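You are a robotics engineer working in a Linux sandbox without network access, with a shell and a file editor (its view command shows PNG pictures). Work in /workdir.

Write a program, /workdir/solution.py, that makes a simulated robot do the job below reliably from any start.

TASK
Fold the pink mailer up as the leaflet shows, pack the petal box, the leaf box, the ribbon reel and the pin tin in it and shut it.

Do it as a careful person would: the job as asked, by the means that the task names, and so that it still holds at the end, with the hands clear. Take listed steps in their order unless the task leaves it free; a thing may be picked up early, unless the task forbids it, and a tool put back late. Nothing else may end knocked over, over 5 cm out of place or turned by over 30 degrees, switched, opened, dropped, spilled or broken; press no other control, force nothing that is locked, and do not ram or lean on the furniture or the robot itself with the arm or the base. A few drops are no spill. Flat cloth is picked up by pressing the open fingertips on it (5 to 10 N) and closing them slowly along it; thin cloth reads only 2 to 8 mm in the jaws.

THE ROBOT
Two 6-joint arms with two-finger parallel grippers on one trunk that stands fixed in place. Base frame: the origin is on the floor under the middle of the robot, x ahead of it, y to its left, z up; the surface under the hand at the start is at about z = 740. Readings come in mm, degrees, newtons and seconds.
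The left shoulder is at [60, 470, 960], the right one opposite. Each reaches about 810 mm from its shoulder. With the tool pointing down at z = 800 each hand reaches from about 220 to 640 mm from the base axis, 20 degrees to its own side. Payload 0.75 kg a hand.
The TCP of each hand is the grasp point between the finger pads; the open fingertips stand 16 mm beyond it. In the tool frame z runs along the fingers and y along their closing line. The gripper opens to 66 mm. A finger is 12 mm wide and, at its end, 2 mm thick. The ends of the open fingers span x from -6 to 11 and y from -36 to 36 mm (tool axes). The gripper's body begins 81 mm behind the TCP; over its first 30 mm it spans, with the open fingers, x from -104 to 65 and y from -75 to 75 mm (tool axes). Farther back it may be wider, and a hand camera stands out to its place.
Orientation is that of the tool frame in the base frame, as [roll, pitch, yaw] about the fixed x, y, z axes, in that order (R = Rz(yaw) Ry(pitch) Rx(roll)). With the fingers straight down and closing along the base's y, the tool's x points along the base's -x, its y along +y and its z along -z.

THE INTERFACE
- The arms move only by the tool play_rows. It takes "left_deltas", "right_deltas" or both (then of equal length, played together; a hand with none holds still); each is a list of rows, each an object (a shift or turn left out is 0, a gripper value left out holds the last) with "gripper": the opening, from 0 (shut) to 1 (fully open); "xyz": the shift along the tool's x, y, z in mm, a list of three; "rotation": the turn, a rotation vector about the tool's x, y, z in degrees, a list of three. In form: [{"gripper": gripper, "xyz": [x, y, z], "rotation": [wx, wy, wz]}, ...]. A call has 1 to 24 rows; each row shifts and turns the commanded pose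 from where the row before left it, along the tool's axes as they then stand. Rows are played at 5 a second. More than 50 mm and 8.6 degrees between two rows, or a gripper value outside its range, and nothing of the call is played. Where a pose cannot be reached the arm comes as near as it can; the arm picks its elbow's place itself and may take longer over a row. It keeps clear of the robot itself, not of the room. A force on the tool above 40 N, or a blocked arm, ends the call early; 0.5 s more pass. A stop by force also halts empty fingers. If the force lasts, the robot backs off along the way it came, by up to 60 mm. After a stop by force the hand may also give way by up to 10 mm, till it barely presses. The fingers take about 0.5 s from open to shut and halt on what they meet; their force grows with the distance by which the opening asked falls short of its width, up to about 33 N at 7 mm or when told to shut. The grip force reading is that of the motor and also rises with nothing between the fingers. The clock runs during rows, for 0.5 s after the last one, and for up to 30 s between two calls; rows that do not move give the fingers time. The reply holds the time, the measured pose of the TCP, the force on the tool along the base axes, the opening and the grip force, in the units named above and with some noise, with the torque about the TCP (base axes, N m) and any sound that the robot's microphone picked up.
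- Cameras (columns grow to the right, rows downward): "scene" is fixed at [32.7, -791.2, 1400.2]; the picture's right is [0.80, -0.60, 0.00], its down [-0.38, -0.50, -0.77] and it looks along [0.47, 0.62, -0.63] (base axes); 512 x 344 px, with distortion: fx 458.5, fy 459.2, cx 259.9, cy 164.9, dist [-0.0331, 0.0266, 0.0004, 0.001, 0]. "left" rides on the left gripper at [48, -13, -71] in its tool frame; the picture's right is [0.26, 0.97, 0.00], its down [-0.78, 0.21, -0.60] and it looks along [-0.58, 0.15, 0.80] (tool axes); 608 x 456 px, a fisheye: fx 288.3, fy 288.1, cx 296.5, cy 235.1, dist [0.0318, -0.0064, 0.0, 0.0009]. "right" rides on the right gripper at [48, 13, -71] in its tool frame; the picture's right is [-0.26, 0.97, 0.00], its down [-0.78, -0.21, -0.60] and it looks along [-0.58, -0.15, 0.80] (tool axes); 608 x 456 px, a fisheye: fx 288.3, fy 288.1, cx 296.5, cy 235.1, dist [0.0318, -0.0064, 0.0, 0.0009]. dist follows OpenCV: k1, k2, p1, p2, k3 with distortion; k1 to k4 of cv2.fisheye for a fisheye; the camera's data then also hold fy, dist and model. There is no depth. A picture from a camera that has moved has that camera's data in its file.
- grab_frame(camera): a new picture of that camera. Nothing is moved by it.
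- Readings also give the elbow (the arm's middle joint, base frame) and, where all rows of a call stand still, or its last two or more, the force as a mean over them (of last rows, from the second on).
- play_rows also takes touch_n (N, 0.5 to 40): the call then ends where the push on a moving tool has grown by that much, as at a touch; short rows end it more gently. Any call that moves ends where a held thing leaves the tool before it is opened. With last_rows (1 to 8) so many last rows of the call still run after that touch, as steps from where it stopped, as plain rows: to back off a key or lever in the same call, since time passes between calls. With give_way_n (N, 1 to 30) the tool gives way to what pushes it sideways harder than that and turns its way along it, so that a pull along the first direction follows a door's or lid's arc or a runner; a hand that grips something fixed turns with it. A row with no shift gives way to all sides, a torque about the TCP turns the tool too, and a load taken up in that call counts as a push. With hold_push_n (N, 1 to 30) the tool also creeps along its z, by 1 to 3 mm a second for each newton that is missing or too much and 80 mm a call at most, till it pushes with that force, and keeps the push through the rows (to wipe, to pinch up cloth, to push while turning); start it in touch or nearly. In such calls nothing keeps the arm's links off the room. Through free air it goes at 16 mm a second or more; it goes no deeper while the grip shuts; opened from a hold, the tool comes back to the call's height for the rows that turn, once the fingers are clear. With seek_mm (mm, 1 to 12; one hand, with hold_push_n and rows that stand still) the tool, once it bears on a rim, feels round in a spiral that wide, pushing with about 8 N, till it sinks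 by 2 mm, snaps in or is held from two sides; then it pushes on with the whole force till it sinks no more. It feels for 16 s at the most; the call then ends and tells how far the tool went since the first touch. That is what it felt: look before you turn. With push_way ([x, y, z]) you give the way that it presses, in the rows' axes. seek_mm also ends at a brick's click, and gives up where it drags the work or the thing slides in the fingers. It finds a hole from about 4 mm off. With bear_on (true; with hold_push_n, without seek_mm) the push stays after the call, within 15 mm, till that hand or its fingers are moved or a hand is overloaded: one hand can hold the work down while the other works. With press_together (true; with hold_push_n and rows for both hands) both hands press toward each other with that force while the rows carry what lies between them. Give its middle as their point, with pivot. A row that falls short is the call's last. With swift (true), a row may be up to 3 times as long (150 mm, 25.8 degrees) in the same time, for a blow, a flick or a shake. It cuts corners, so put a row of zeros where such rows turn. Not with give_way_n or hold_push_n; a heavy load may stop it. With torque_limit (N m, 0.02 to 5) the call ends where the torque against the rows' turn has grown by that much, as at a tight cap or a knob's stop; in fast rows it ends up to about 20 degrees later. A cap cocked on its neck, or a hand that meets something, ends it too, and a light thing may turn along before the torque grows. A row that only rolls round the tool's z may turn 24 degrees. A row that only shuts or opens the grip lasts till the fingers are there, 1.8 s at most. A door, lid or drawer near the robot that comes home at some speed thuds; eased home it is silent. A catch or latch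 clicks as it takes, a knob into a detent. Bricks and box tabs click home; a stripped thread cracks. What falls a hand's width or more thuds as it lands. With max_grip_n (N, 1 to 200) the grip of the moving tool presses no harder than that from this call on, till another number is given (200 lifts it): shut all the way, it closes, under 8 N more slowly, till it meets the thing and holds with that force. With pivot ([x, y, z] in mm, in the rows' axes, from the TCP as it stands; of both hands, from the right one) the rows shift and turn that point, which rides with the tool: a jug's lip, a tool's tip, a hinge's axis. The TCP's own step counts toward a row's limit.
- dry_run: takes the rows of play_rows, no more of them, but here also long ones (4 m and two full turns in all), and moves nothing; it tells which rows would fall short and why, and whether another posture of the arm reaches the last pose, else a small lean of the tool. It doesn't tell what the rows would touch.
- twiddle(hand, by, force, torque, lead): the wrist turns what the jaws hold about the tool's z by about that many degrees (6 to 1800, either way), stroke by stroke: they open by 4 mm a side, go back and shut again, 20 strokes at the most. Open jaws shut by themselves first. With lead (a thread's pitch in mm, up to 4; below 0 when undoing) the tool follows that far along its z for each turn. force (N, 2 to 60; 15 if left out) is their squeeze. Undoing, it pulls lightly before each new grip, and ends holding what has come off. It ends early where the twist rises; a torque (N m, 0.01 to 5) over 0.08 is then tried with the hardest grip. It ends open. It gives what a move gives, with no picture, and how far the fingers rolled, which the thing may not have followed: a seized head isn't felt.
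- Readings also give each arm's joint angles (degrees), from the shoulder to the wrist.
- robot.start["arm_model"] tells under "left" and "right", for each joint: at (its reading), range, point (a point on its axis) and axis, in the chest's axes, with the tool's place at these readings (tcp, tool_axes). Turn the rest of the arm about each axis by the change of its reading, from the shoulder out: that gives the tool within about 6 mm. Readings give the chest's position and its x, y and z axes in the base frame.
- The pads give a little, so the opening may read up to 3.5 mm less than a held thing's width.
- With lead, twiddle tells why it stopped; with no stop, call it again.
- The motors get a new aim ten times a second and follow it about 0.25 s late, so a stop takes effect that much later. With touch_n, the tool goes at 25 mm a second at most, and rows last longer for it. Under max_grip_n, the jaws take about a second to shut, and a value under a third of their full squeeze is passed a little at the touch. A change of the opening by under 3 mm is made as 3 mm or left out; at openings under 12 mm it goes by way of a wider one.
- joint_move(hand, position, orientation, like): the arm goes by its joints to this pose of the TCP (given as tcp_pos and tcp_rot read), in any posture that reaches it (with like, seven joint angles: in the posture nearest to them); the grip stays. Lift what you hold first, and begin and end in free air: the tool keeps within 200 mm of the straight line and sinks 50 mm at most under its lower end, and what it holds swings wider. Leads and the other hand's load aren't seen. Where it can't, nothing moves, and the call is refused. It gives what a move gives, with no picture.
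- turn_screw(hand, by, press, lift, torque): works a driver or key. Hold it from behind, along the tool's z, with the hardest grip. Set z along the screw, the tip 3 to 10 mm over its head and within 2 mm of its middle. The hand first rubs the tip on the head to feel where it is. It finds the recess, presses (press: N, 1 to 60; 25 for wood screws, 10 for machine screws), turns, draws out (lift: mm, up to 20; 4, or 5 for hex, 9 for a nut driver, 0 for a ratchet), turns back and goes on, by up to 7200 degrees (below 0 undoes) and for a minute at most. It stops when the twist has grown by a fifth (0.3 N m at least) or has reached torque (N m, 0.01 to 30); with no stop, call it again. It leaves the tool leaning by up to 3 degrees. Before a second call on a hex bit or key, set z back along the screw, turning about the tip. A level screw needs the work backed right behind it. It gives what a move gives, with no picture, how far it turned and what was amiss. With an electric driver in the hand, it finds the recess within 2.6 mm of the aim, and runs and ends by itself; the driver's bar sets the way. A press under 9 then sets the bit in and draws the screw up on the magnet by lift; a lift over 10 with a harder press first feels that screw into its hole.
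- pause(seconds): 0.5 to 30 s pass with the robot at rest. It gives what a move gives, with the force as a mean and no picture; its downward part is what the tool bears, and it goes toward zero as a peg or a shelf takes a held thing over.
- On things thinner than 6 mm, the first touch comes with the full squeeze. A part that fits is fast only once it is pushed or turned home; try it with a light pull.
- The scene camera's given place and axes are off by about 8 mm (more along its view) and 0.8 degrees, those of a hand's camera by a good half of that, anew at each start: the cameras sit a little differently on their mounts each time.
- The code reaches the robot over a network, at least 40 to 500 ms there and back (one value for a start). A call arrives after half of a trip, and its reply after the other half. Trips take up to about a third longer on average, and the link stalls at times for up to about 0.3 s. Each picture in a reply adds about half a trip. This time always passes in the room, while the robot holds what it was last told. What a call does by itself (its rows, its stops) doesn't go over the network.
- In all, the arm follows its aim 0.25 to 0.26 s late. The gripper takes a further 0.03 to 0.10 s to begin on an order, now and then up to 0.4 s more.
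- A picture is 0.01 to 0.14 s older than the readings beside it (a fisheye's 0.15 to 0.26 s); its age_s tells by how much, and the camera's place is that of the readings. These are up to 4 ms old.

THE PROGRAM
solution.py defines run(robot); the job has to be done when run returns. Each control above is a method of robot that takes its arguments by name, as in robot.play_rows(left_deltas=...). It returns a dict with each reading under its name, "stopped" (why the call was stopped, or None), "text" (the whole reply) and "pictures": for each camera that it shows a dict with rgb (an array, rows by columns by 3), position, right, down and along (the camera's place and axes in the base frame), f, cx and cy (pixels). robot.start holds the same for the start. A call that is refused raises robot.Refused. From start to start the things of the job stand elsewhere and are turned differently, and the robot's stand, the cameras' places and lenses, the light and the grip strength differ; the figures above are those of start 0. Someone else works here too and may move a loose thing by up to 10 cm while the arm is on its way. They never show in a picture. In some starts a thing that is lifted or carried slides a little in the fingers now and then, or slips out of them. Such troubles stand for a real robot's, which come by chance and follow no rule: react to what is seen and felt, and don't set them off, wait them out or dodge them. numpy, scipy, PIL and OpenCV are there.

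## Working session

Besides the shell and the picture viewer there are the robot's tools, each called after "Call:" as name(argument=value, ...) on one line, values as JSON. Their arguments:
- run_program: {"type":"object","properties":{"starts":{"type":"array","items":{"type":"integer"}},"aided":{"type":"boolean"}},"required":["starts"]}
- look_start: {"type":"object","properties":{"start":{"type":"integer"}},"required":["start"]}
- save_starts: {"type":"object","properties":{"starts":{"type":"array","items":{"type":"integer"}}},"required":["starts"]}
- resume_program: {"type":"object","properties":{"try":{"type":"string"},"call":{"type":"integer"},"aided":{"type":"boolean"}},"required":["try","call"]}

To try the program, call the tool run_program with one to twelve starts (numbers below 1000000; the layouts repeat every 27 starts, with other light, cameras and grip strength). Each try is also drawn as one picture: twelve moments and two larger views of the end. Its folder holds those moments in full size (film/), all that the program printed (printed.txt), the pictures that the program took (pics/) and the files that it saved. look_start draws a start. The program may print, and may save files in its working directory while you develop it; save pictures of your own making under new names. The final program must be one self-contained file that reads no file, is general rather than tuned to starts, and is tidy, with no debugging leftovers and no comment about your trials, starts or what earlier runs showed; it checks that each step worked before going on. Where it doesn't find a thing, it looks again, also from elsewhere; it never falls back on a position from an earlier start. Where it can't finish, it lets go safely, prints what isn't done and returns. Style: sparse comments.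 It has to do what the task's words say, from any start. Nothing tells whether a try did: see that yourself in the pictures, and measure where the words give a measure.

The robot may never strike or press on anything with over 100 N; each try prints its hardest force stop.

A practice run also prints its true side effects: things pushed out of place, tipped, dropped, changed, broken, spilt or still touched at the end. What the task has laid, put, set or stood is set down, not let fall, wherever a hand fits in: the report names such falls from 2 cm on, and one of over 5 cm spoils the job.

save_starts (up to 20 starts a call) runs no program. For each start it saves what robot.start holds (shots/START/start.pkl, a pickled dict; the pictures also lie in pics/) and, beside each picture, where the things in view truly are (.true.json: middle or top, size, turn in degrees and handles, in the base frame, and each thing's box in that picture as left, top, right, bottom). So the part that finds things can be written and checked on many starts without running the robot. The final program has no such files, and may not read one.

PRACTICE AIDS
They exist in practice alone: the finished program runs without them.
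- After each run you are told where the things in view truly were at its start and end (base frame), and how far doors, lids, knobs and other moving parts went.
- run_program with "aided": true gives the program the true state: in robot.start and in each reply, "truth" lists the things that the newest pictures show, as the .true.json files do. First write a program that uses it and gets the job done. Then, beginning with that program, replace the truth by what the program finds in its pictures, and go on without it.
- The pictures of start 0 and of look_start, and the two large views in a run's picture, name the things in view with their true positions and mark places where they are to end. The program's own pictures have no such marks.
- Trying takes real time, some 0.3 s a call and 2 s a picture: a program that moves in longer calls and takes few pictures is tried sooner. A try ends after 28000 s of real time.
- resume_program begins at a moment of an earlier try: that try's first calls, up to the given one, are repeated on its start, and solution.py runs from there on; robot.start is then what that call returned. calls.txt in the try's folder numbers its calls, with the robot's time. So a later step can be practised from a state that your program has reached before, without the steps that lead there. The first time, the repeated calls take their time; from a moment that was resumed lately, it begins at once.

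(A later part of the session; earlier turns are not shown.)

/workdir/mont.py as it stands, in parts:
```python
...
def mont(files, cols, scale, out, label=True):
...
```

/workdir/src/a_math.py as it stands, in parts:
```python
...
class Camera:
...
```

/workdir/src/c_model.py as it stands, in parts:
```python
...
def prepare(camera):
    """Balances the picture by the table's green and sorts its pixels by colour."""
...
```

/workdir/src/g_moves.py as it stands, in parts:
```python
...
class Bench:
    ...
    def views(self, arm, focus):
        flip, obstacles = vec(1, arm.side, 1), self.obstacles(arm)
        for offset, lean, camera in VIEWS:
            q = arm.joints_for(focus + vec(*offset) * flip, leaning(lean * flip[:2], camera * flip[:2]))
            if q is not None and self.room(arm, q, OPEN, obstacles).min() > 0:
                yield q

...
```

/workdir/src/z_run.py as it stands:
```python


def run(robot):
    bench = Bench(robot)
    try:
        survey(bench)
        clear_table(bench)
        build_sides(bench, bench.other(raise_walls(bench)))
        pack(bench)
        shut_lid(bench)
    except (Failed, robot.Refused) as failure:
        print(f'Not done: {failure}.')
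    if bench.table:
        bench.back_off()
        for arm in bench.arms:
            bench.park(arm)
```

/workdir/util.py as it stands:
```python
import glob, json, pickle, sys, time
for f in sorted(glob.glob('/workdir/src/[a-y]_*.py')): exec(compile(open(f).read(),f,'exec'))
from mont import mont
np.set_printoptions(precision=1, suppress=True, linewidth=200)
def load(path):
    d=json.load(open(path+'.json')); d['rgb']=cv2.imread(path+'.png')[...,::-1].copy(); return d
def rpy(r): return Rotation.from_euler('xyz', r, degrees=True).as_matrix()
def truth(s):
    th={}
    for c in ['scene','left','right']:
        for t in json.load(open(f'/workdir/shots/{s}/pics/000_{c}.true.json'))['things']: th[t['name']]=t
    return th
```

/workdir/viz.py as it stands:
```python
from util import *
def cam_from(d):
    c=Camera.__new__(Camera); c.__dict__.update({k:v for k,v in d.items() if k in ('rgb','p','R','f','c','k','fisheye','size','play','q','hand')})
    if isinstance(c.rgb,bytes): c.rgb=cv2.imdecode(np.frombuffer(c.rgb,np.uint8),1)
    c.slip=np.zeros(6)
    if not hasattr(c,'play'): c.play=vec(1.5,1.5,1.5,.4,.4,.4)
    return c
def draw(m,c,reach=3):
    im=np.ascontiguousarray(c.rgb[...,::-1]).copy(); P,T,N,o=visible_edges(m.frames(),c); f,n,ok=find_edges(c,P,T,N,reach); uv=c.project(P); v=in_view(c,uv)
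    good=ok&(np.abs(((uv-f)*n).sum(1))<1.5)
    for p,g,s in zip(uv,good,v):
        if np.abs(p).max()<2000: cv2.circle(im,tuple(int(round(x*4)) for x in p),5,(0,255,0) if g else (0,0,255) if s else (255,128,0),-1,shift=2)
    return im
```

```bash
cd /workdir; cat >> viz.py <<'E'
def classes(c):
    prepare(c); im=np.full(c.rgb.shape,128,np.uint8)
    for k,col in dict(green=(0,140,0),card=(200,150,255),red=(0,0,255),yellow=(0,255,255),blue=(255,0,0),dark=(0,0,0),white=(255,255,255)).items(): im[c.colours[k]]=col
    return im
E
cat > t1.py <<'E'
from viz import *
cams,state=pickle.load(open('runs/051_start17/views.pkl','rb')); cams=[cam_from(d) for d in cams]
st=pickle.load(open('shots/0/start.pkl','rb')); cs=[Camera(p) for p in st['pictures'].values()]
L=[cams[0],cams[1],cs[1],cs[2]]
mont([c.rgb[...,::-1].copy() for c in L]+[classes(c) for c in L],4,0.7,'v/a.png')
E
python3 t1.py
```

```text
(no output)
```

View /workdir/v/a.png

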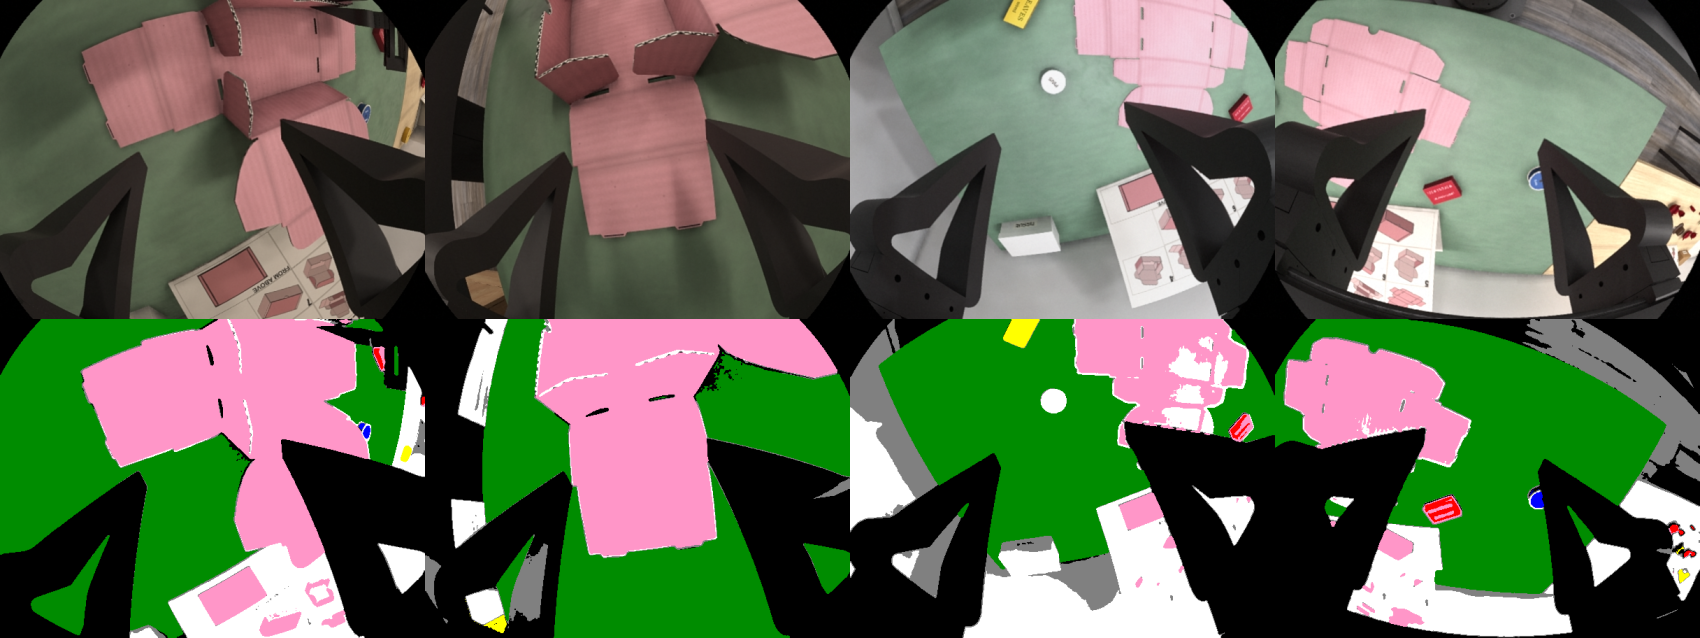

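```bash
cd /workdir && ls -la . src exp && wc -l src/*.py && cat build.py && cat exp/dev.py
```

```text
.:
total 92720
drwxr-xr-x 10 agent agent     4096 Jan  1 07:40 .
drwxr-xr-x 22 root  root      4096 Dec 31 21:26 ..
-rw-r--r--  1 agent agent     1291 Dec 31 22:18 an1.py
-rw-r--r--  1 agent agent      498 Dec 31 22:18 an2.py
-rw-r--r--  1 agent agent 21465728 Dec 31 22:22 avg.npy
-rw-r--r--  1 agent agent      484 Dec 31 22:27 build.py
-rw-r--r--  1 agent agent    70663 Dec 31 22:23 camfits.pkl
drwxr-xr-x  2 agent agent     4096 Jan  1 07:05 exp
-rw-r--r--  1 agent agent     5247 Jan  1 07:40 fake.py
-rw-r--r--  1 agent agent 73222923 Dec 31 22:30 fgroups.pkl
-rw-r--r--  1 agent agent     3791 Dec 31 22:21 fit0.py
-rw-r--r--  1 agent agent     3189 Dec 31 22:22 fit1.py
-rw-r--r--  1 agent agent     1576 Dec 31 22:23 fit2.py
-rw-r--r--  1 agent agent     1575 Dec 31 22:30 fit3.py
-rw-r--r--  1 agent agent     2585 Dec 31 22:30 fit4.py
-rw-r--r--  1 agent agent      786 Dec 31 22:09 mont.py
drwxr-xr-x  4 agent agent     4096 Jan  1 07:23 old
drwxr-xr-x  2 agent agent     4096 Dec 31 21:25 pics
-rw-r--r--  1 agent agent      465 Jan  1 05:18 plan.py
drwxr-xr-x 52 agent agent     4096 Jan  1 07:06 runs
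drwxr-xr-x 49 agent agent     4096 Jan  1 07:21 shots
-rw-r--r--  1 agent agent    75912 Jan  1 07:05 solution.py
drwxr-xr-x  2 agent agent     4096 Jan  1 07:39 src
drwxr-xr-x  3 agent agent     4096 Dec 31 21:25 start0
-rw-r--r--  1 agent agent      326 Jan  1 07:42 t1.py
-rw-r--r--  1 agent agent      587 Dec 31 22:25 util.py
drwxr-xr-x  2 agent agent     4096 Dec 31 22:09 v
-rw-r--r--  1 agent agent     1036 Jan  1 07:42 viz.py

exp:
total 204
drwxr-xr-x  2 agent agent 4096 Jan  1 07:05 .
drwxr-xr-x 10 agent agent 4096 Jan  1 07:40 ..
-rw-r--r--  1 agent agent 2110 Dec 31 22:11 base.py
-rw-r--r--  1 agent agent 1410 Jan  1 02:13 cal.py
-rw-r--r--  1 agent agent 1299 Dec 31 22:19 cam.py
-rw-r--r--  1 agent agent 2726 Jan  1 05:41 dev.py
-rw-r--r--  1 agent agent 1230 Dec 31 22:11 e1.py
-rw-r--r--  1 agent agent  984 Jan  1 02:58 e10.py
-rw-r--r--  1 agent agent  346 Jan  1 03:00 e11.py
-rw-r--r--  1 agent agent 1367 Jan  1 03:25 e12.py
-rw-r--r--  1 agent agent  386 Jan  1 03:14 e13.py
-rw-r--r--  1 agent agent 1514 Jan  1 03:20 e14.py
-rw-r--r--  1 agent agent 1468 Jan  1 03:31 e15.py
-rw-r--r--  1 agent agent 1480 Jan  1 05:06 e16.py
-rw-r--r--  1 agent agent 1039 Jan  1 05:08 e17.py
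-rw-r--r--  1 agent agent  384 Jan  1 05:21 e18.py
-rw-r--r--  1 agent agent  236 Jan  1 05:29 e19.py
-rw-r--r--  1 agent agent 1782 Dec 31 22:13 e2.py
-rw-r--r--  1 agent agent  663 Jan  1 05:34 e20.py
-rw-r--r--  1 agent agent  154 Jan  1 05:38 e21.py
-rw-r--r--  1 agent agent  542 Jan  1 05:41 e22.py
-rw-r--r--  1 agent agent 1013 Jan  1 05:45 e23.py
-rw-r--r--  1 agent agent  736 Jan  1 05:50 e24.py
-rw-r--r--  1 agent agent  640 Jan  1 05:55 e25.py
-rw-r--r--  1 agent agent  469 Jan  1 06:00 e26.py
-rw-r--r--  1 agent agent  951 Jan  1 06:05 e27.py
-rw-r--r--  1 agent agent  792 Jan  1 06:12 e28.py
-rw-r--r--  1 agent agent  222 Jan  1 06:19 e29.py
-rw-r--r--  1 agent agent 1585 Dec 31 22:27 e3.py
-rw-r--r--  1 agent agent 1559 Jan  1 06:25 e30.py
-rw-r--r--  1 agent agent 1245 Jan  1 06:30 e31.py
-rw-r--r--  1 agent agent 2347 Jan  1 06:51 e32.py
-rw-r--r--  1 agent agent 1428 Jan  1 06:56 e33.py
-rw-r--r--  1 agent agent  761 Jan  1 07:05 e34.py
-rw-r--r--  1 agent agent  758 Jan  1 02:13 e4.py
-rw-r--r--  1 agent agent 1025 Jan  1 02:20 e5.py
-rw-r--r--  1 agent agent  663 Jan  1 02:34 e6.py
-rw-r--r--  1 agent agent 1307 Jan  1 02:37 e7.py
-rw-r--r--  1 agent agent  360 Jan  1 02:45 e8.py
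-rw-r--r--  1 agent agent  934 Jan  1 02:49 e9.py
-rw-r--r--  1 agent agent 6008 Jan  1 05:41 f1.py
-rw-r--r--  1 agent agent 3629 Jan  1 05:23 f2.py
-rw-r--r--  1 agent agent 2865 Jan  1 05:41 f3.py
-rw-r--r--  1 agent agent 3127 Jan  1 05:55 f4.py
-rw-r--r--  1 agent agent 5431 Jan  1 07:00 f5.py
-rw-r--r--  1 agent agent 2298 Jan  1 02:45 job0.py
-rw-r--r--  1 agent agent 1706 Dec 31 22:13 kin.py
-rw-r--r--  1 agent agent 4155 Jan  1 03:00 lib.py

src:
total 136
drwxr-xr-x  2 agent agent  4096 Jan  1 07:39 .
drwxr-xr-x 10 agent agent  4096 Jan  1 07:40 ..
-rw-r--r--  1 agent agent  5722 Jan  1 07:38 a_math.py
-rw-r--r--  1 agent agent 12784 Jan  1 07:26 b_arms.py
-rw-r--r--  1 agent agent  8819 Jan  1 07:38 c_model.py
-rw-r--r--  1 agent agent  5722 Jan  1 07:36 d_calib.py
-rw-r--r--  1 agent agent  2827 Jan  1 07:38 e_space.py
-rw-r--r--  1 agent agent 14657 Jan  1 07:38 f_sight.py
-rw-r--r--  1 agent agent  8483 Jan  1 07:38 g_moves.py
-rw-r--r--  1 agent agent  1560 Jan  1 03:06 h_folds.py
-rw-r--r--  1 agent agent  4055 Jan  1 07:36 i_start.py
-rw-r--r--  1 agent agent  8052 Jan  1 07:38 j_things.py
-rw-r--r--  1 agent agent 16809 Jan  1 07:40 k_walls.py
-rw-r--r--  1 agent agent  8904 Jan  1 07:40 l_lid.py
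-rw-r--r--  1 agent agent   395 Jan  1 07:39 z_run.py
  178 src/a_math.py
  281 src/b_arms.py
  186 src/c_model.py
  115 src/d_calib.py
   69 src/e_space.py
  275 src/f_sight.py
  175 src/g_moves.py
   41 src/h_folds.py
   84 src/i_start.py
  184 src/j_things.py
  352 src/k_walls.py
  193 src/l_lid.py
   16 src/z_run.py
 2149 total
import sys, glob, base64, zlib, os
src=''.join(open(f).read() for f in sorted(glob.glob('/workdir/src/[a-y]_*.py')))
if len(sys.argv)>1:
    src+=open('/workdir/exp/dev.py').read()
    for a in sys.argv[1:]:
        if a.endswith('.pkl'): src+='\nCK=%r\n'%base64.b64encode(zlib.compress(open(a,'rb').read())).decode()
        else: src+='\n'+open(a).read()
else: src+=open('/workdir/src/z_run.py').read()
compile(src,'solution.py','exec'); open('/workdir/solution.py','w').write(src)


# ---- development harness
import pickle, base64, zlib
np.set_printoptions(precision=1, suppress=True, linewidth=200)
class Counted:
    def __init__(s, robot, n=0):
        s._r=robot; s.n=n; s.start=robot.start; s.Refused=robot.Refused; s.truth={}; s.note(robot.start); s.log=[]
    def note(s, r):
        for t in r.get('truth') or []: s.truth[t['name'].replace('pink mailer ','')]=t
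    def __getattr__(s, name):
        if name.startswith('_'): raise AttributeError(name)
        def call(**kw):
            r=getattr(s._r,name)(**kw); s.n+=1; s.note(r)
            extra={k:v for k,v in r.items() if not k.startswith(('left','right','chest')) and k not in ('stopped','text','time_s','truth','pictures','taken','stops so far')}
            if extra: print('   [%d]'%s.n, extra)
            return r
        return call
SHORT={'front wall':'F','back wall':'B','lid':'L','tuck flap':'T'}
for _s in HANDS:
    for _k,_v in {'front ear':'fe','back ear':'be','outer wall':'o','wall top':'t','inner wall':'i','lid wing':'w'}.items(): SHORT[_s+' '+_k]=_s[0].upper()+_v
MUTE=set()
def tline(body):
    T=body.robot.truth; now={t['name'].replace('pink mailer ','') for t in body.reply.get('truth') or []}
    m=T.get('pink mailer')
    return ('' if m is None else "M%.0f,%.0f,%.0f %.0f t%.0f "%(*m['centre'],m['yaw'],m['tilt']))+' '.join("%s=%.1f"%(v,T[k]["now"]) for k,v in SHORT.items() if k in now and abs(T[k]['now'])>2 and v not in MUTE)
def show(body, arm, tag='', m=None):
    p,R=arm.pose(); t,Rt=arm.target()
    f=(lambda v:v) if m is None else (lambda v:v@m.R)
    print(f"[{body.robot.n}] {tag} {arm.hand[0]} p",p if m is None else m.local(p),'e',f(p-t),'F',f(arm.force),'w',arm.width,'|',tline(body))
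def save(name, body, *rest):
    r=body.robot; reply=body.reply; body.robot=None; body.reply=None
    pickle.dump((r.n,r.truth,body,rest),open(f'ck_{name}.pkl','wb')); body.robot=r; body.reply=reply; print('checkpoint',name,'call',r.n)
class _U(pickle.Unpickler):
    def find_class(s, mod, name):
        return globals()[name] if name in ('Body','Arm','Mailer','Job','Camera','Thing','Droop','Mover') else super().find_class(mod,name)
def restore(robot):
    import io
    n,truth,body,rest=_U(io.BytesIO(zlib.decompress(base64.b64decode(CK)))).load()
    body.robot=Counted(robot,n); body.robot.truth={**truth,**body.robot.truth}; body.reply=robot.start
    if 'left_tcp_pos' in robot.start: body.take(robot.start)
    return (body,)+tuple(rest)
import sys as _sys, types as _types
_m=_sys.modules.setdefault('devmod',_types.ModuleType('devmod'))
for _c in ('Body','Arm','Mailer','Job','Camera','Thing','Droop','Mover'):
    if _c in globals(): globals()[_c].__module__='devmod'; setattr(_m,_c,globals()[_c])
```

```bash
cd /workdir && cat src/a_math.py src/b_arms.py
```

```text
"""Folds the pink mailer, packs the four things in it and shuts it. Lengths in mm, angles in degrees."""
import cv2
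import numpy as np
from scipy.ndimage import gaussian_filter1d, map_coordinates
from scipy.optimize import least_squares
from scipy.spatial import ConvexHull
from scipy.spatial.transform import Rotation

EX, EY, EZ = np.eye(3)
HANDS = ('left', 'right')
SIDE = {'left': 1.0, 'right': -1.0}
TABLE = 740.0


class Failed(Exception):
    pass


def vec(*v):
    return np.array(v, float)


def norm(v):
    return float(np.linalg.norm(v))


def unit(v):
    return np.asarray(v, float) / norm(v)


def sin(a):
    return np.sin(np.radians(a))


def cos(a):
    return np.cos(np.radians(a))


def wrap(a, period=360):
    return (a + period / 2) % period - period / 2


def heading(v):
    return float(np.degrees(np.arctan2(v[1], v[0])))


def rot_x(a):
    c, s = cos(a), sin(a)
    return np.array([[1, 0, 0], [0, c, -s], [0, s, c]])


def rot_y(a):
    c, s = cos(a), sin(a)
    return np.array([[c, 0, s], [0, 1, 0], [-s, 0, c]])


def rot_z(a):
    c, s = cos(a), sin(a)
    return np.array([[c, -s, 0], [s, c, 0], [0, 0, 1]])


def rot(v):
    return cv2.Rodrigues(np.radians(np.asarray(v, float)))[0]


def rotvec(R):
    return Rotation.from_matrix(R).as_rotvec(degrees=True)


def frame(z, x=None, y=None):
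    z = unit(z)
    y = unit(np.cross(z, x)) if y is None else unit(np.cross(z, np.cross(y, z)))
    return np.stack([np.cross(y, z), y, z], 1)


def leaning(lean, camera):
    """The tool pointing down, its wrist leaning by so many degrees toward x and y, its camera toward a side."""
    return frame(rot(vec(-lean[1], lean[0], 0)) @ -EZ, x=vec(*camera, 0))


def blend(a, b, t):
    return a[0] + (b[0] - a[0]) * t, a[1] @ rot(rotvec(a[1].T @ b[1]) * t)


# ---------------------------------------------------------------- kinematics

UPPER = vec(59.55, 0, 300)
FOREARM, WRIST_TO_TCP = 300.0, 199.7
LOW = vec(-175, -104, 2, -175, -105, -175)
HIGH = vec(175, 70, 178, 175, 126, 175)
TOOL = rot_y(90)


def shoulder(hand):
    return vec(60, 470 * SIDE[hand], 960)


def chain(hand, q):
    m, base = -SIDE[hand], shoulder(hand)
    waist = rot_z(m * q[0])
    elbow = base + waist @ rot_y(q[1]) @ UPPER
    fore = waist @ rot_y(q[1] + q[2] - 90)
    wrist = elbow + fore[:, 0] * FOREARM
    rolled = fore @ rot_x(m * q[3])
    bent = rolled @ rot_y(q[4])
    R = bent @ rot_x(m * q[5]) @ TOOL
    axes = np.array([m * EZ, waist[:, 1], waist[:, 1], m * fore[:, 0], rolled[:, 1], m * bent[:, 0]])
    return wrist + R[:, 2] * WRIST_TO_TCP, R, axes, np.array([base, base, elbow, wrist, wrist, wrist])


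def forward(hand, q):
    return chain(hand, q)[:2]


def jacobian(hand, q, point=None):
    p, _, axes, points = chain(hand, q)
    return np.vstack([np.cross(axes, (p if point is None else point) - points).T, axes.T])


def inverse(hand, p, R, near=None):
    m, w = -SIDE[hand], p - R[:, 2] * WRIST_TO_TCP - shoulder(hand)
    upper, lean = norm(UPPER), heading(UPPER[[2, 0]])
    c = (w @ w - upper ** 2 - FOREARM ** 2) / (2 * upper * FOREARM)
    if abs(c) > 1:
        return None
    bend = np.degrees(np.arccos(c))
    lift = heading([w[2], norm(w[:2])]) - heading([upper + FOREARM * c, FOREARM * sin(bend)]) - lean
    M = (rot_z(heading(w)) @ rot_y(lift + bend + lean - 90)).T @ R @ TOOL.T
    q = vec(m * heading(w), lift, bend + lean, m * heading([-M[2, 0], M[1, 0]]),
            np.degrees(np.arccos(np.clip(M[0, 0], -1, 1))), m * heading([M[0, 2], M[0, 1]]))
    if near is None:
        return q
    both = [q, q * [1, 1, 1, 1, -1, 1] + [0, 0, 0, 180, 0, 180]]
    for s in both:
        s[[3, 5]] = near[[3, 5]] + wrap(s[[3, 5]] - near[[3, 5]])
    return min(both, key=lambda s: np.abs(s - near)[3:].sum())


# ---------------------------------------------------------------- cameras

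class Camera:
    def __init__(self, picture):
        self.rgb = np.ascontiguousarray(picture['rgb'][..., :3])
        self.p = np.array(picture['position'], float)
        u, _, v = np.linalg.svd(np.stack([picture['right'], picture['down'], picture['along']], 1))
        self.R = u @ v
        self.f = vec(picture['f'], picture.get('fy', picture['f']))
        self.c = vec(picture['cx'], picture['cy'])
        self.k = np.array(picture.get('dist', [0] * 5), float)
        self.fisheye = picture.get('model') == 'fisheye'
        self.size = vec(self.rgb.shape[1], self.rgb.shape[0])

    def project(self, points):
        X, k = (points - self.p) @ self.R, self.k
        r = np.hypot(X[..., 0], X[..., 1]) + 1e-9
        if self.fisheye:
            t = np.arctan2(r, X[..., 2])
            u = np.minimum(t * t, 2.5)
            return X[..., :2] * (t * (1 + u * (k[0] + u * (k[1] + u * (k[2] + u * k[3])))) / r)[..., None] * self.f + self.c
        z = np.maximum(X[..., 2], r * 0.7)
        x, y = X[..., 0] / z, X[..., 1] / z
        u = x * x + y * y
        g = 1 + u * (k[0] + u * (k[1] + u * k[4]))
        return np.stack([x * g + 2 * k[2] * x * y + k[3] * (u + 2 * x * x),
                         y * g + k[2] * (u + 2 * y * y) + 2 * k[3] * x * y], -1) * self.f + self.c

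    def ray(self, pixels):
        d, k = (np.asarray(pixels, float) - self.c) / self.f, self.k
        t = r = np.linalg.norm(d, axis=-1) + 1e-9
        for _ in range(8):
            u = t * t
            t = r / (1 + u * (k[0] + u * (k[1] + u * (k[2] + u * k[3] if self.fisheye else k[4]))))
        a = t if self.fisheye else np.arctan(t)
        return np.concatenate([d * (np.sin(a) / r)[..., None], np.cos(a)[..., None]], -1) @ self.R.T

    def on_plane(self, pixels, z):
        d = self.ray(pixels)
        return self.p + d * ((z - self.p[2]) / np.minimum(d[..., 2], -1e-3))[..., None]


# ---------------------------------------------------------------- arms

TIP = vec(3.4, 0, 16)
OPEN = 66.0
STIFFNESS = vec(60, 265, 227, 10, 37, 10.4)


def read_pose(reply, hand):
    return vec(*reply[hand + '_tcp_pos']), Rotation.from_euler('xyz', reply[hand + '_tcp_rot'], degrees=True).as_matrix()


class Droop:
    """Learns how far each joint rests from its command: a constant, gravity, friction and a local remainder."""

    def __init__(self):
        self.x = np.array([[0] * 6, [0, 0.6, 0.4, 0, 0, 0], [0.3, 0.47, 0.33, 0.2, 0.05, 0.2], [0] * 6], float).T
        self.P = np.array([np.diag(vec(0.15, a, 0.15, 0.12) ** 2) for a in (0.01, 0.2, 0.25, 1, 0.6, 1)])

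    @staticmethod
    def terms(hand, q, lag):
        p, R = forward(hand, q)
        lever = -jacobian(hand, q, p + R @ vec(-20, 0, -110))[2] / 300
        return np.stack([np.ones(6), lever, -lag, np.ones(6)], 1)

    def forget(self, turn):
        keep = np.exp(-np.abs(turn).max() / 10)
        self.x[:, 3] *= keep
        self.P[:, 3] *= keep
        self.P[:, :, 3] *= keep
        self.P[:, 3, 3] += (1 - keep ** 2) * 0.12 ** 2

    def learn(self, terms, miss, valid):
        for j in np.flatnonzero(valid & (np.abs(miss) < 1.5)):
            self.P[j, 3, 3] += 0.05 ** 2
            gain = self.P[j] @ terms[j] / (terms[j] @ self.P[j] @ terms[j] + 0.05 ** 2)
            self.x[j] += gain * miss[j]
            self.P[j] -= np.outer(gain, terms[j] @ self.P[j])


class Arm:
    """One arm. Its poses are those of the point between the fingertips, corrected by the calibration."""

    def __init__(self, hand, start):
        self.hand, self.side = hand, SIDE[hand]
        self.offset = np.zeros(6)
        self.adrift = True
        self.read(start)
        camera = Camera(start['pictures'][hand])
        p, R = self.reading
        self.mount = R.T @ (camera.p - p), R.T @ camera.R
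        self.droop = Droop()
        self.grip = self.width
        self.anchor(self.reading)

    def read(self, reply):
        self.reading = read_pose(reply, self.hand)
        rough = np.delete(np.array(reply[self.hand + '_joint angles'], float), 2)
        p, R = forward(self.hand, rough)
        J = jacobian(self.hand, rough) * np.r_[[np.pi / 180] * 3, 1, 1, 1][:, None]
        weight = vec(10, 10, 10, 25, 25, 25)
        miss = np.r_[self.reading[0] - p, rotvec(self.reading[1] @ R.T)]
        A = J * weight[:, None]
        self.q = rough + np.linalg.solve(A.T @ A + np.eye(6) * 25 ** 2, A.T @ (miss * weight))
        self.width = reply[self.hand + '_grip_width']
        self.force = vec(*reply[self.hand + '_ft_force'])

    def anchor(self, pose):
        self.command = pose
        self.aim = self.q.copy()
        self.lag = np.zeros(6)
        self.push = np.zeros(3)
        self.lever = 0.0

    def sag(self, q):
        return (Droop.terms(self.hand, q, self.lag) * self.droop.x).sum(1)

    def learn(self, before):
        miss = self.q - self.aim
        dragged = ((self.q - before) * self.lag > 0.06) | (miss * self.lag < 0)
        self.droop.learn(Droop.terms(self.hand, self.aim, self.lag), miss, dragged & (np.abs(self.lag) > 0.95))

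    def pose_at(self, q):
        p, R = forward(self.hand, q + self.offset)
        return p + R @ TIP, R

    def pose(self):
        return self.pose_at(self.q)

    def target(self):
        return self.pose_at(self.aim)

    def joints_for(self, p, R, near=None):
        q = inverse(self.hand, p - R @ TIP, R, None if near is None else near + self.offset)
        if q is None:
            return None
        q = q - self.offset
        return q if (q > LOW + 3).all() and (q < HIGH - 3).all() and q[2] > 22 else None

    def place_camera(self, camera, q):
        p, R = forward(self.hand, q + self.offset)
        camera.p, camera.R = p + R @ self.mount[0], R @ self.mount[1]
        camera.slip, camera.play = np.zeros(6), vec(1.2, 1.2, 1.2, 0.35, 0.35, 0.35)

    def command_for(self, q, push):
        """The pose to ask for to get to joints q: ahead of them by the joints' friction and by the push wanted."""
        self.lag = np.clip(self.lag + (q - self.aim) / 0.12, -1, 1)
        self.droop.forget(q - self.aim)
        self.aim, self.push = q, push
        p, R = self.pose_at(q)
        torque = jacobian(self.hand, q, p + R[:, 1] * self.lever)[:3].T @ push / 1000
        return forward(self.hand, q - self.sag(q) + np.degrees(torque / STIFFNESS))

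    def row(self, pose, grip):
        (p0, R0), (p, R) = self.command, pose
        row = {'xyz': (R0.T @ (p - p0)).tolist(), 'rotation': rotvec(R0.T @ R).tolist()}
        if abs(grip - self.grip) > 0.01:
            row['gripper'] = float(np.clip(grip / OPEN, 0, 1))
        self.command, self.grip = pose, grip
        return row

    def line(self, poses, speed=100, grip=None, push=None):
        """Steps of 0.2 s along straight lines through the poses."""
        steps, q, a = [], self.aim, self.target()
        for b in poses:
            b = np.asarray(b[0], float), a[1] if b[1] is None else b[1]
            n = max(norm(b[0] - a[0]) / (0.2 * speed), norm(rotvec(a[1].T @ b[1])) / min(6.5, 1.5 + 0.05 * speed))
            n, t = max(1, int(np.ceil(n - 0.01))), 0.0
            while t < 1 - 1e-6:
                dt = min(1 / n, 1 - t)
                while True:
                    new = self.joints_for(*blend(a, b, t + dt), q)
                    if new is None:
                        raise Failed(f'the {self.hand} arm cannot reach {np.round(b[0])}')
                    if np.abs(new - q).max() < 11 or dt < 0.02 / n:
                        break
                    dt /= 2
                q, t = new, t + dt
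                steps.append(q)
            a = b
        last = ([self.aim] + steps)[-2]
        if np.abs(q - last).max() > 0.5:
            steps[-1:] = [last + (q - last) * t for t in (0.6, 0.88, 1)]
        return self.dress(steps, grip, push)

    def follow(self, stations, speed=45):
        """Steps through stations of pose, opening and push, all three changing evenly."""
        steps, (a, grip, push), q = [], (self.target(), self.grip, self.push), self.aim
        for b, new_grip, new_push in stations:
            n = max(1, int(np.ceil(max(norm(b[0] - a[0]) / (0.2 * speed), norm(rotvec(a[1].T @ b[1])) / 4, abs(new_grip - grip) / 8))))
            for t in np.arange(1, n + 1) / n:
                q = self.joints_for(*blend(a, b, t), q)
                if q is None:
                    raise Failed(f'the {self.hand} arm cannot reach {np.round(b[0])}')
                steps.append((q, grip + (new_grip - grip) * t, push + (new_push - push) * t))
            a, grip, push = b, new_grip, new_push
        return steps

    def swing(self, goal, speed=150, grip=None):
        """Steps along a straight line in the joints."""
        path = [self.pose_at(self.aim + (goal - self.aim) * t) for t in np.linspace(0, 1, 13)]
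        n = max(max(norm(b[0] - a[0]) / (0.2 * speed), norm(rotvec(a[1].T @ b[1])) / 6.5) for a, b in zip(path, path[1:]))
        n = max(1, int(np.ceil(max(n * 12, np.abs(goal - self.aim).max() / 10))))
        share = np.r_[np.arange(1, n), n - 0.4, n - 0.12, n] / n
        return self.dress([self.aim + (goal - self.aim) * t for t in share], grip, None)

    def dress(self, steps, grip, push):
        push = self.push if push is None else np.asarray(push, float)
        return [(q, self.grip if grip is None else grip, self.push + (push - self.push) * (i + 1) / len(steps))
                for i, q in enumerate(steps)]

    def stay(self, n=1, grip=None, push=None):
        return self.dress([self.aim] * n, grip, push)


class Body:
    """Both arms and the cameras."""

    def __init__(self, robot):
        self.robot = robot
        self.arms = {hand: Arm(hand, robot.start) for hand in HANDS}
        self.left, self.right = self.arms['left'], self.arms['right']
        self.reply, self.clicks = robot.start, 0

    def take(self, reply):
        self.reply = reply
        self.clicks += str(reply.get('heard', '')).count('click')
        for arm in self.arms.values():
            arm.read(reply)

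    def jump(self, arm, q):
        p, R = forward(arm.hand, q)
        angles = Rotation.from_matrix(R).as_euler('xyz', degrees=True)
        self.take(self.robot.joint_move(hand=arm.hand, position=p.tolist(), orientation=angles.tolist(),
                                        like=np.insert(q, 2, 0).tolist()))
        arm.anchor((p, R))
        arm.adrift = False

    def play(self, plans, rest=0, free=False, **options):
        """Plays the arms' steps together. Free moves, which touch nothing, teach the droop."""
        before, aims = {arm: arm.q for arm in plans}, []
        for i in range(max(len(steps) for steps in plans.values()) + rest):
            steps = {arm: steps[min(i, len(steps) - 1)] for arm, steps in plans.items()}
            aims.append({arm: (arm.command_for(q, push), grip) for arm, (q, grip, push) in steps.items()})
        while aims:
            rows, done = {arm: [] for arm in aims[0]}, []
            for aim in aims:
                legs = {arm: (arm.command, pose) for arm, (pose, _) in aim.items()}
                parts = 1 + int(max(max(norm(b[0] - a[0]) / 49, norm(rotvec(a[1].T @ b[1])) / 8.4) for a, b in legs.values()))
                if len(done) + parts > 24:
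                    break
                done += [done[-1] + 1 if done else 1] * parts
                for arm, (a, b) in legs.items():
                    rows[arm] += [arm.row(blend(a, b, (k + 1) / parts), aim[arm][1]) for k in range(parts)]
            self.take(self.robot.play_rows(**{arm.hand + '_deltas': r for arm, r in rows.items()}, **options))
            stop = self.reply['stopped'] or ''
            if 'left the tool' in stop:
                # A stop sets both arms' commands to where they are, which is known only roughly.
                idle = {arm: (arm.command, arm.grip) for arm in self.arms.values() if arm not in rows}
                aims = [{**aim, **idle} for aim in aims[min(done[int(stop.split()[3]) - 1], len(aims) - 1):]]
                for arm in self.arms.values():
                    arm.command, arm.adrift = arm.reading, True
                for arm in rows:
                    arm.grip = -1.0
            elif stop or any('out of reach' in key for key in self.reply):
                for arm in self.arms.values() if stop else plans:
                    arm.anchor(arm.reading)
                    arm.adrift = True
                raise Failed(f'a move ended early: {stop or "out of reach"}')
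            else:
                aims = aims[done[-1]:]
        for arm in plans if free else ():
            if not arm.adrift:
                arm.learn(before[arm])

    def move(self, arm, p, R=None, speed=100, grip=None, push=None, **options):
        self.play({arm: arm.line([(p, R)], speed, grip, push)}, **options)

    def stay(self, arm, rows, grip=None, push=None, **options):
        self.play({arm: arm.stay(rows, grip, push)}, **options)

    def pause(self, seconds):
        self.take(self.robot.pause(seconds=seconds))

    def settle(self, *arms, within=1.2, tries=4):
        """Works off what the joints' friction has left of the way to the target."""
        for _ in range(tries):
            plans = {}
            for arm in arms:
                if norm(arm.pose()[0] - arm.target()[0]) < within:
                    continue
                miss = arm.aim - arm.q
                lever = np.linalg.norm(jacobian(arm.hand, arm.q)[:3], axis=0) * np.pi / 180
                off = np.abs(miss) * np.maximum(lever, 1) > 0.4 * within
                arm.lag = np.where(off, np.sign(miss), arm.lag)
                plans[arm] = arm.stay(1)
            if not plans:
                break
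            self.play(plans, free=True)

    def insist(self, *arms, within=1.5, most=7, tries=2):
        """Pushes harder, within a limit, where a load keeps the fingertips from their target."""
        for _ in range(tries):
            plans = {}
            for arm in arms:
                miss = arm.target()[0] - arm.pose()[0]
                if norm(miss) > within:
                    J = jacobian(arm.hand, arm.aim, arm.target()[0])[:3]
                    push = arm.push + 0.7 * np.linalg.solve(J @ (J / STIFFNESS).T / 1000 + 0.3 * np.eye(3), miss)
                    plans[arm] = arm.stay(2, push=push * min(1, most / norm(push)))
            if not plans:
                break
            self.play(plans)

    def picture(self, name):
        camera = Camera(self.robot.grab_frame(camera=name)['pictures'][name])
        if name in self.arms:
            camera.arm, camera.q = self.arms[name], self.arms[name].q.copy()
            camera.arm.place_camera(camera, camera.q)
        return camera
```

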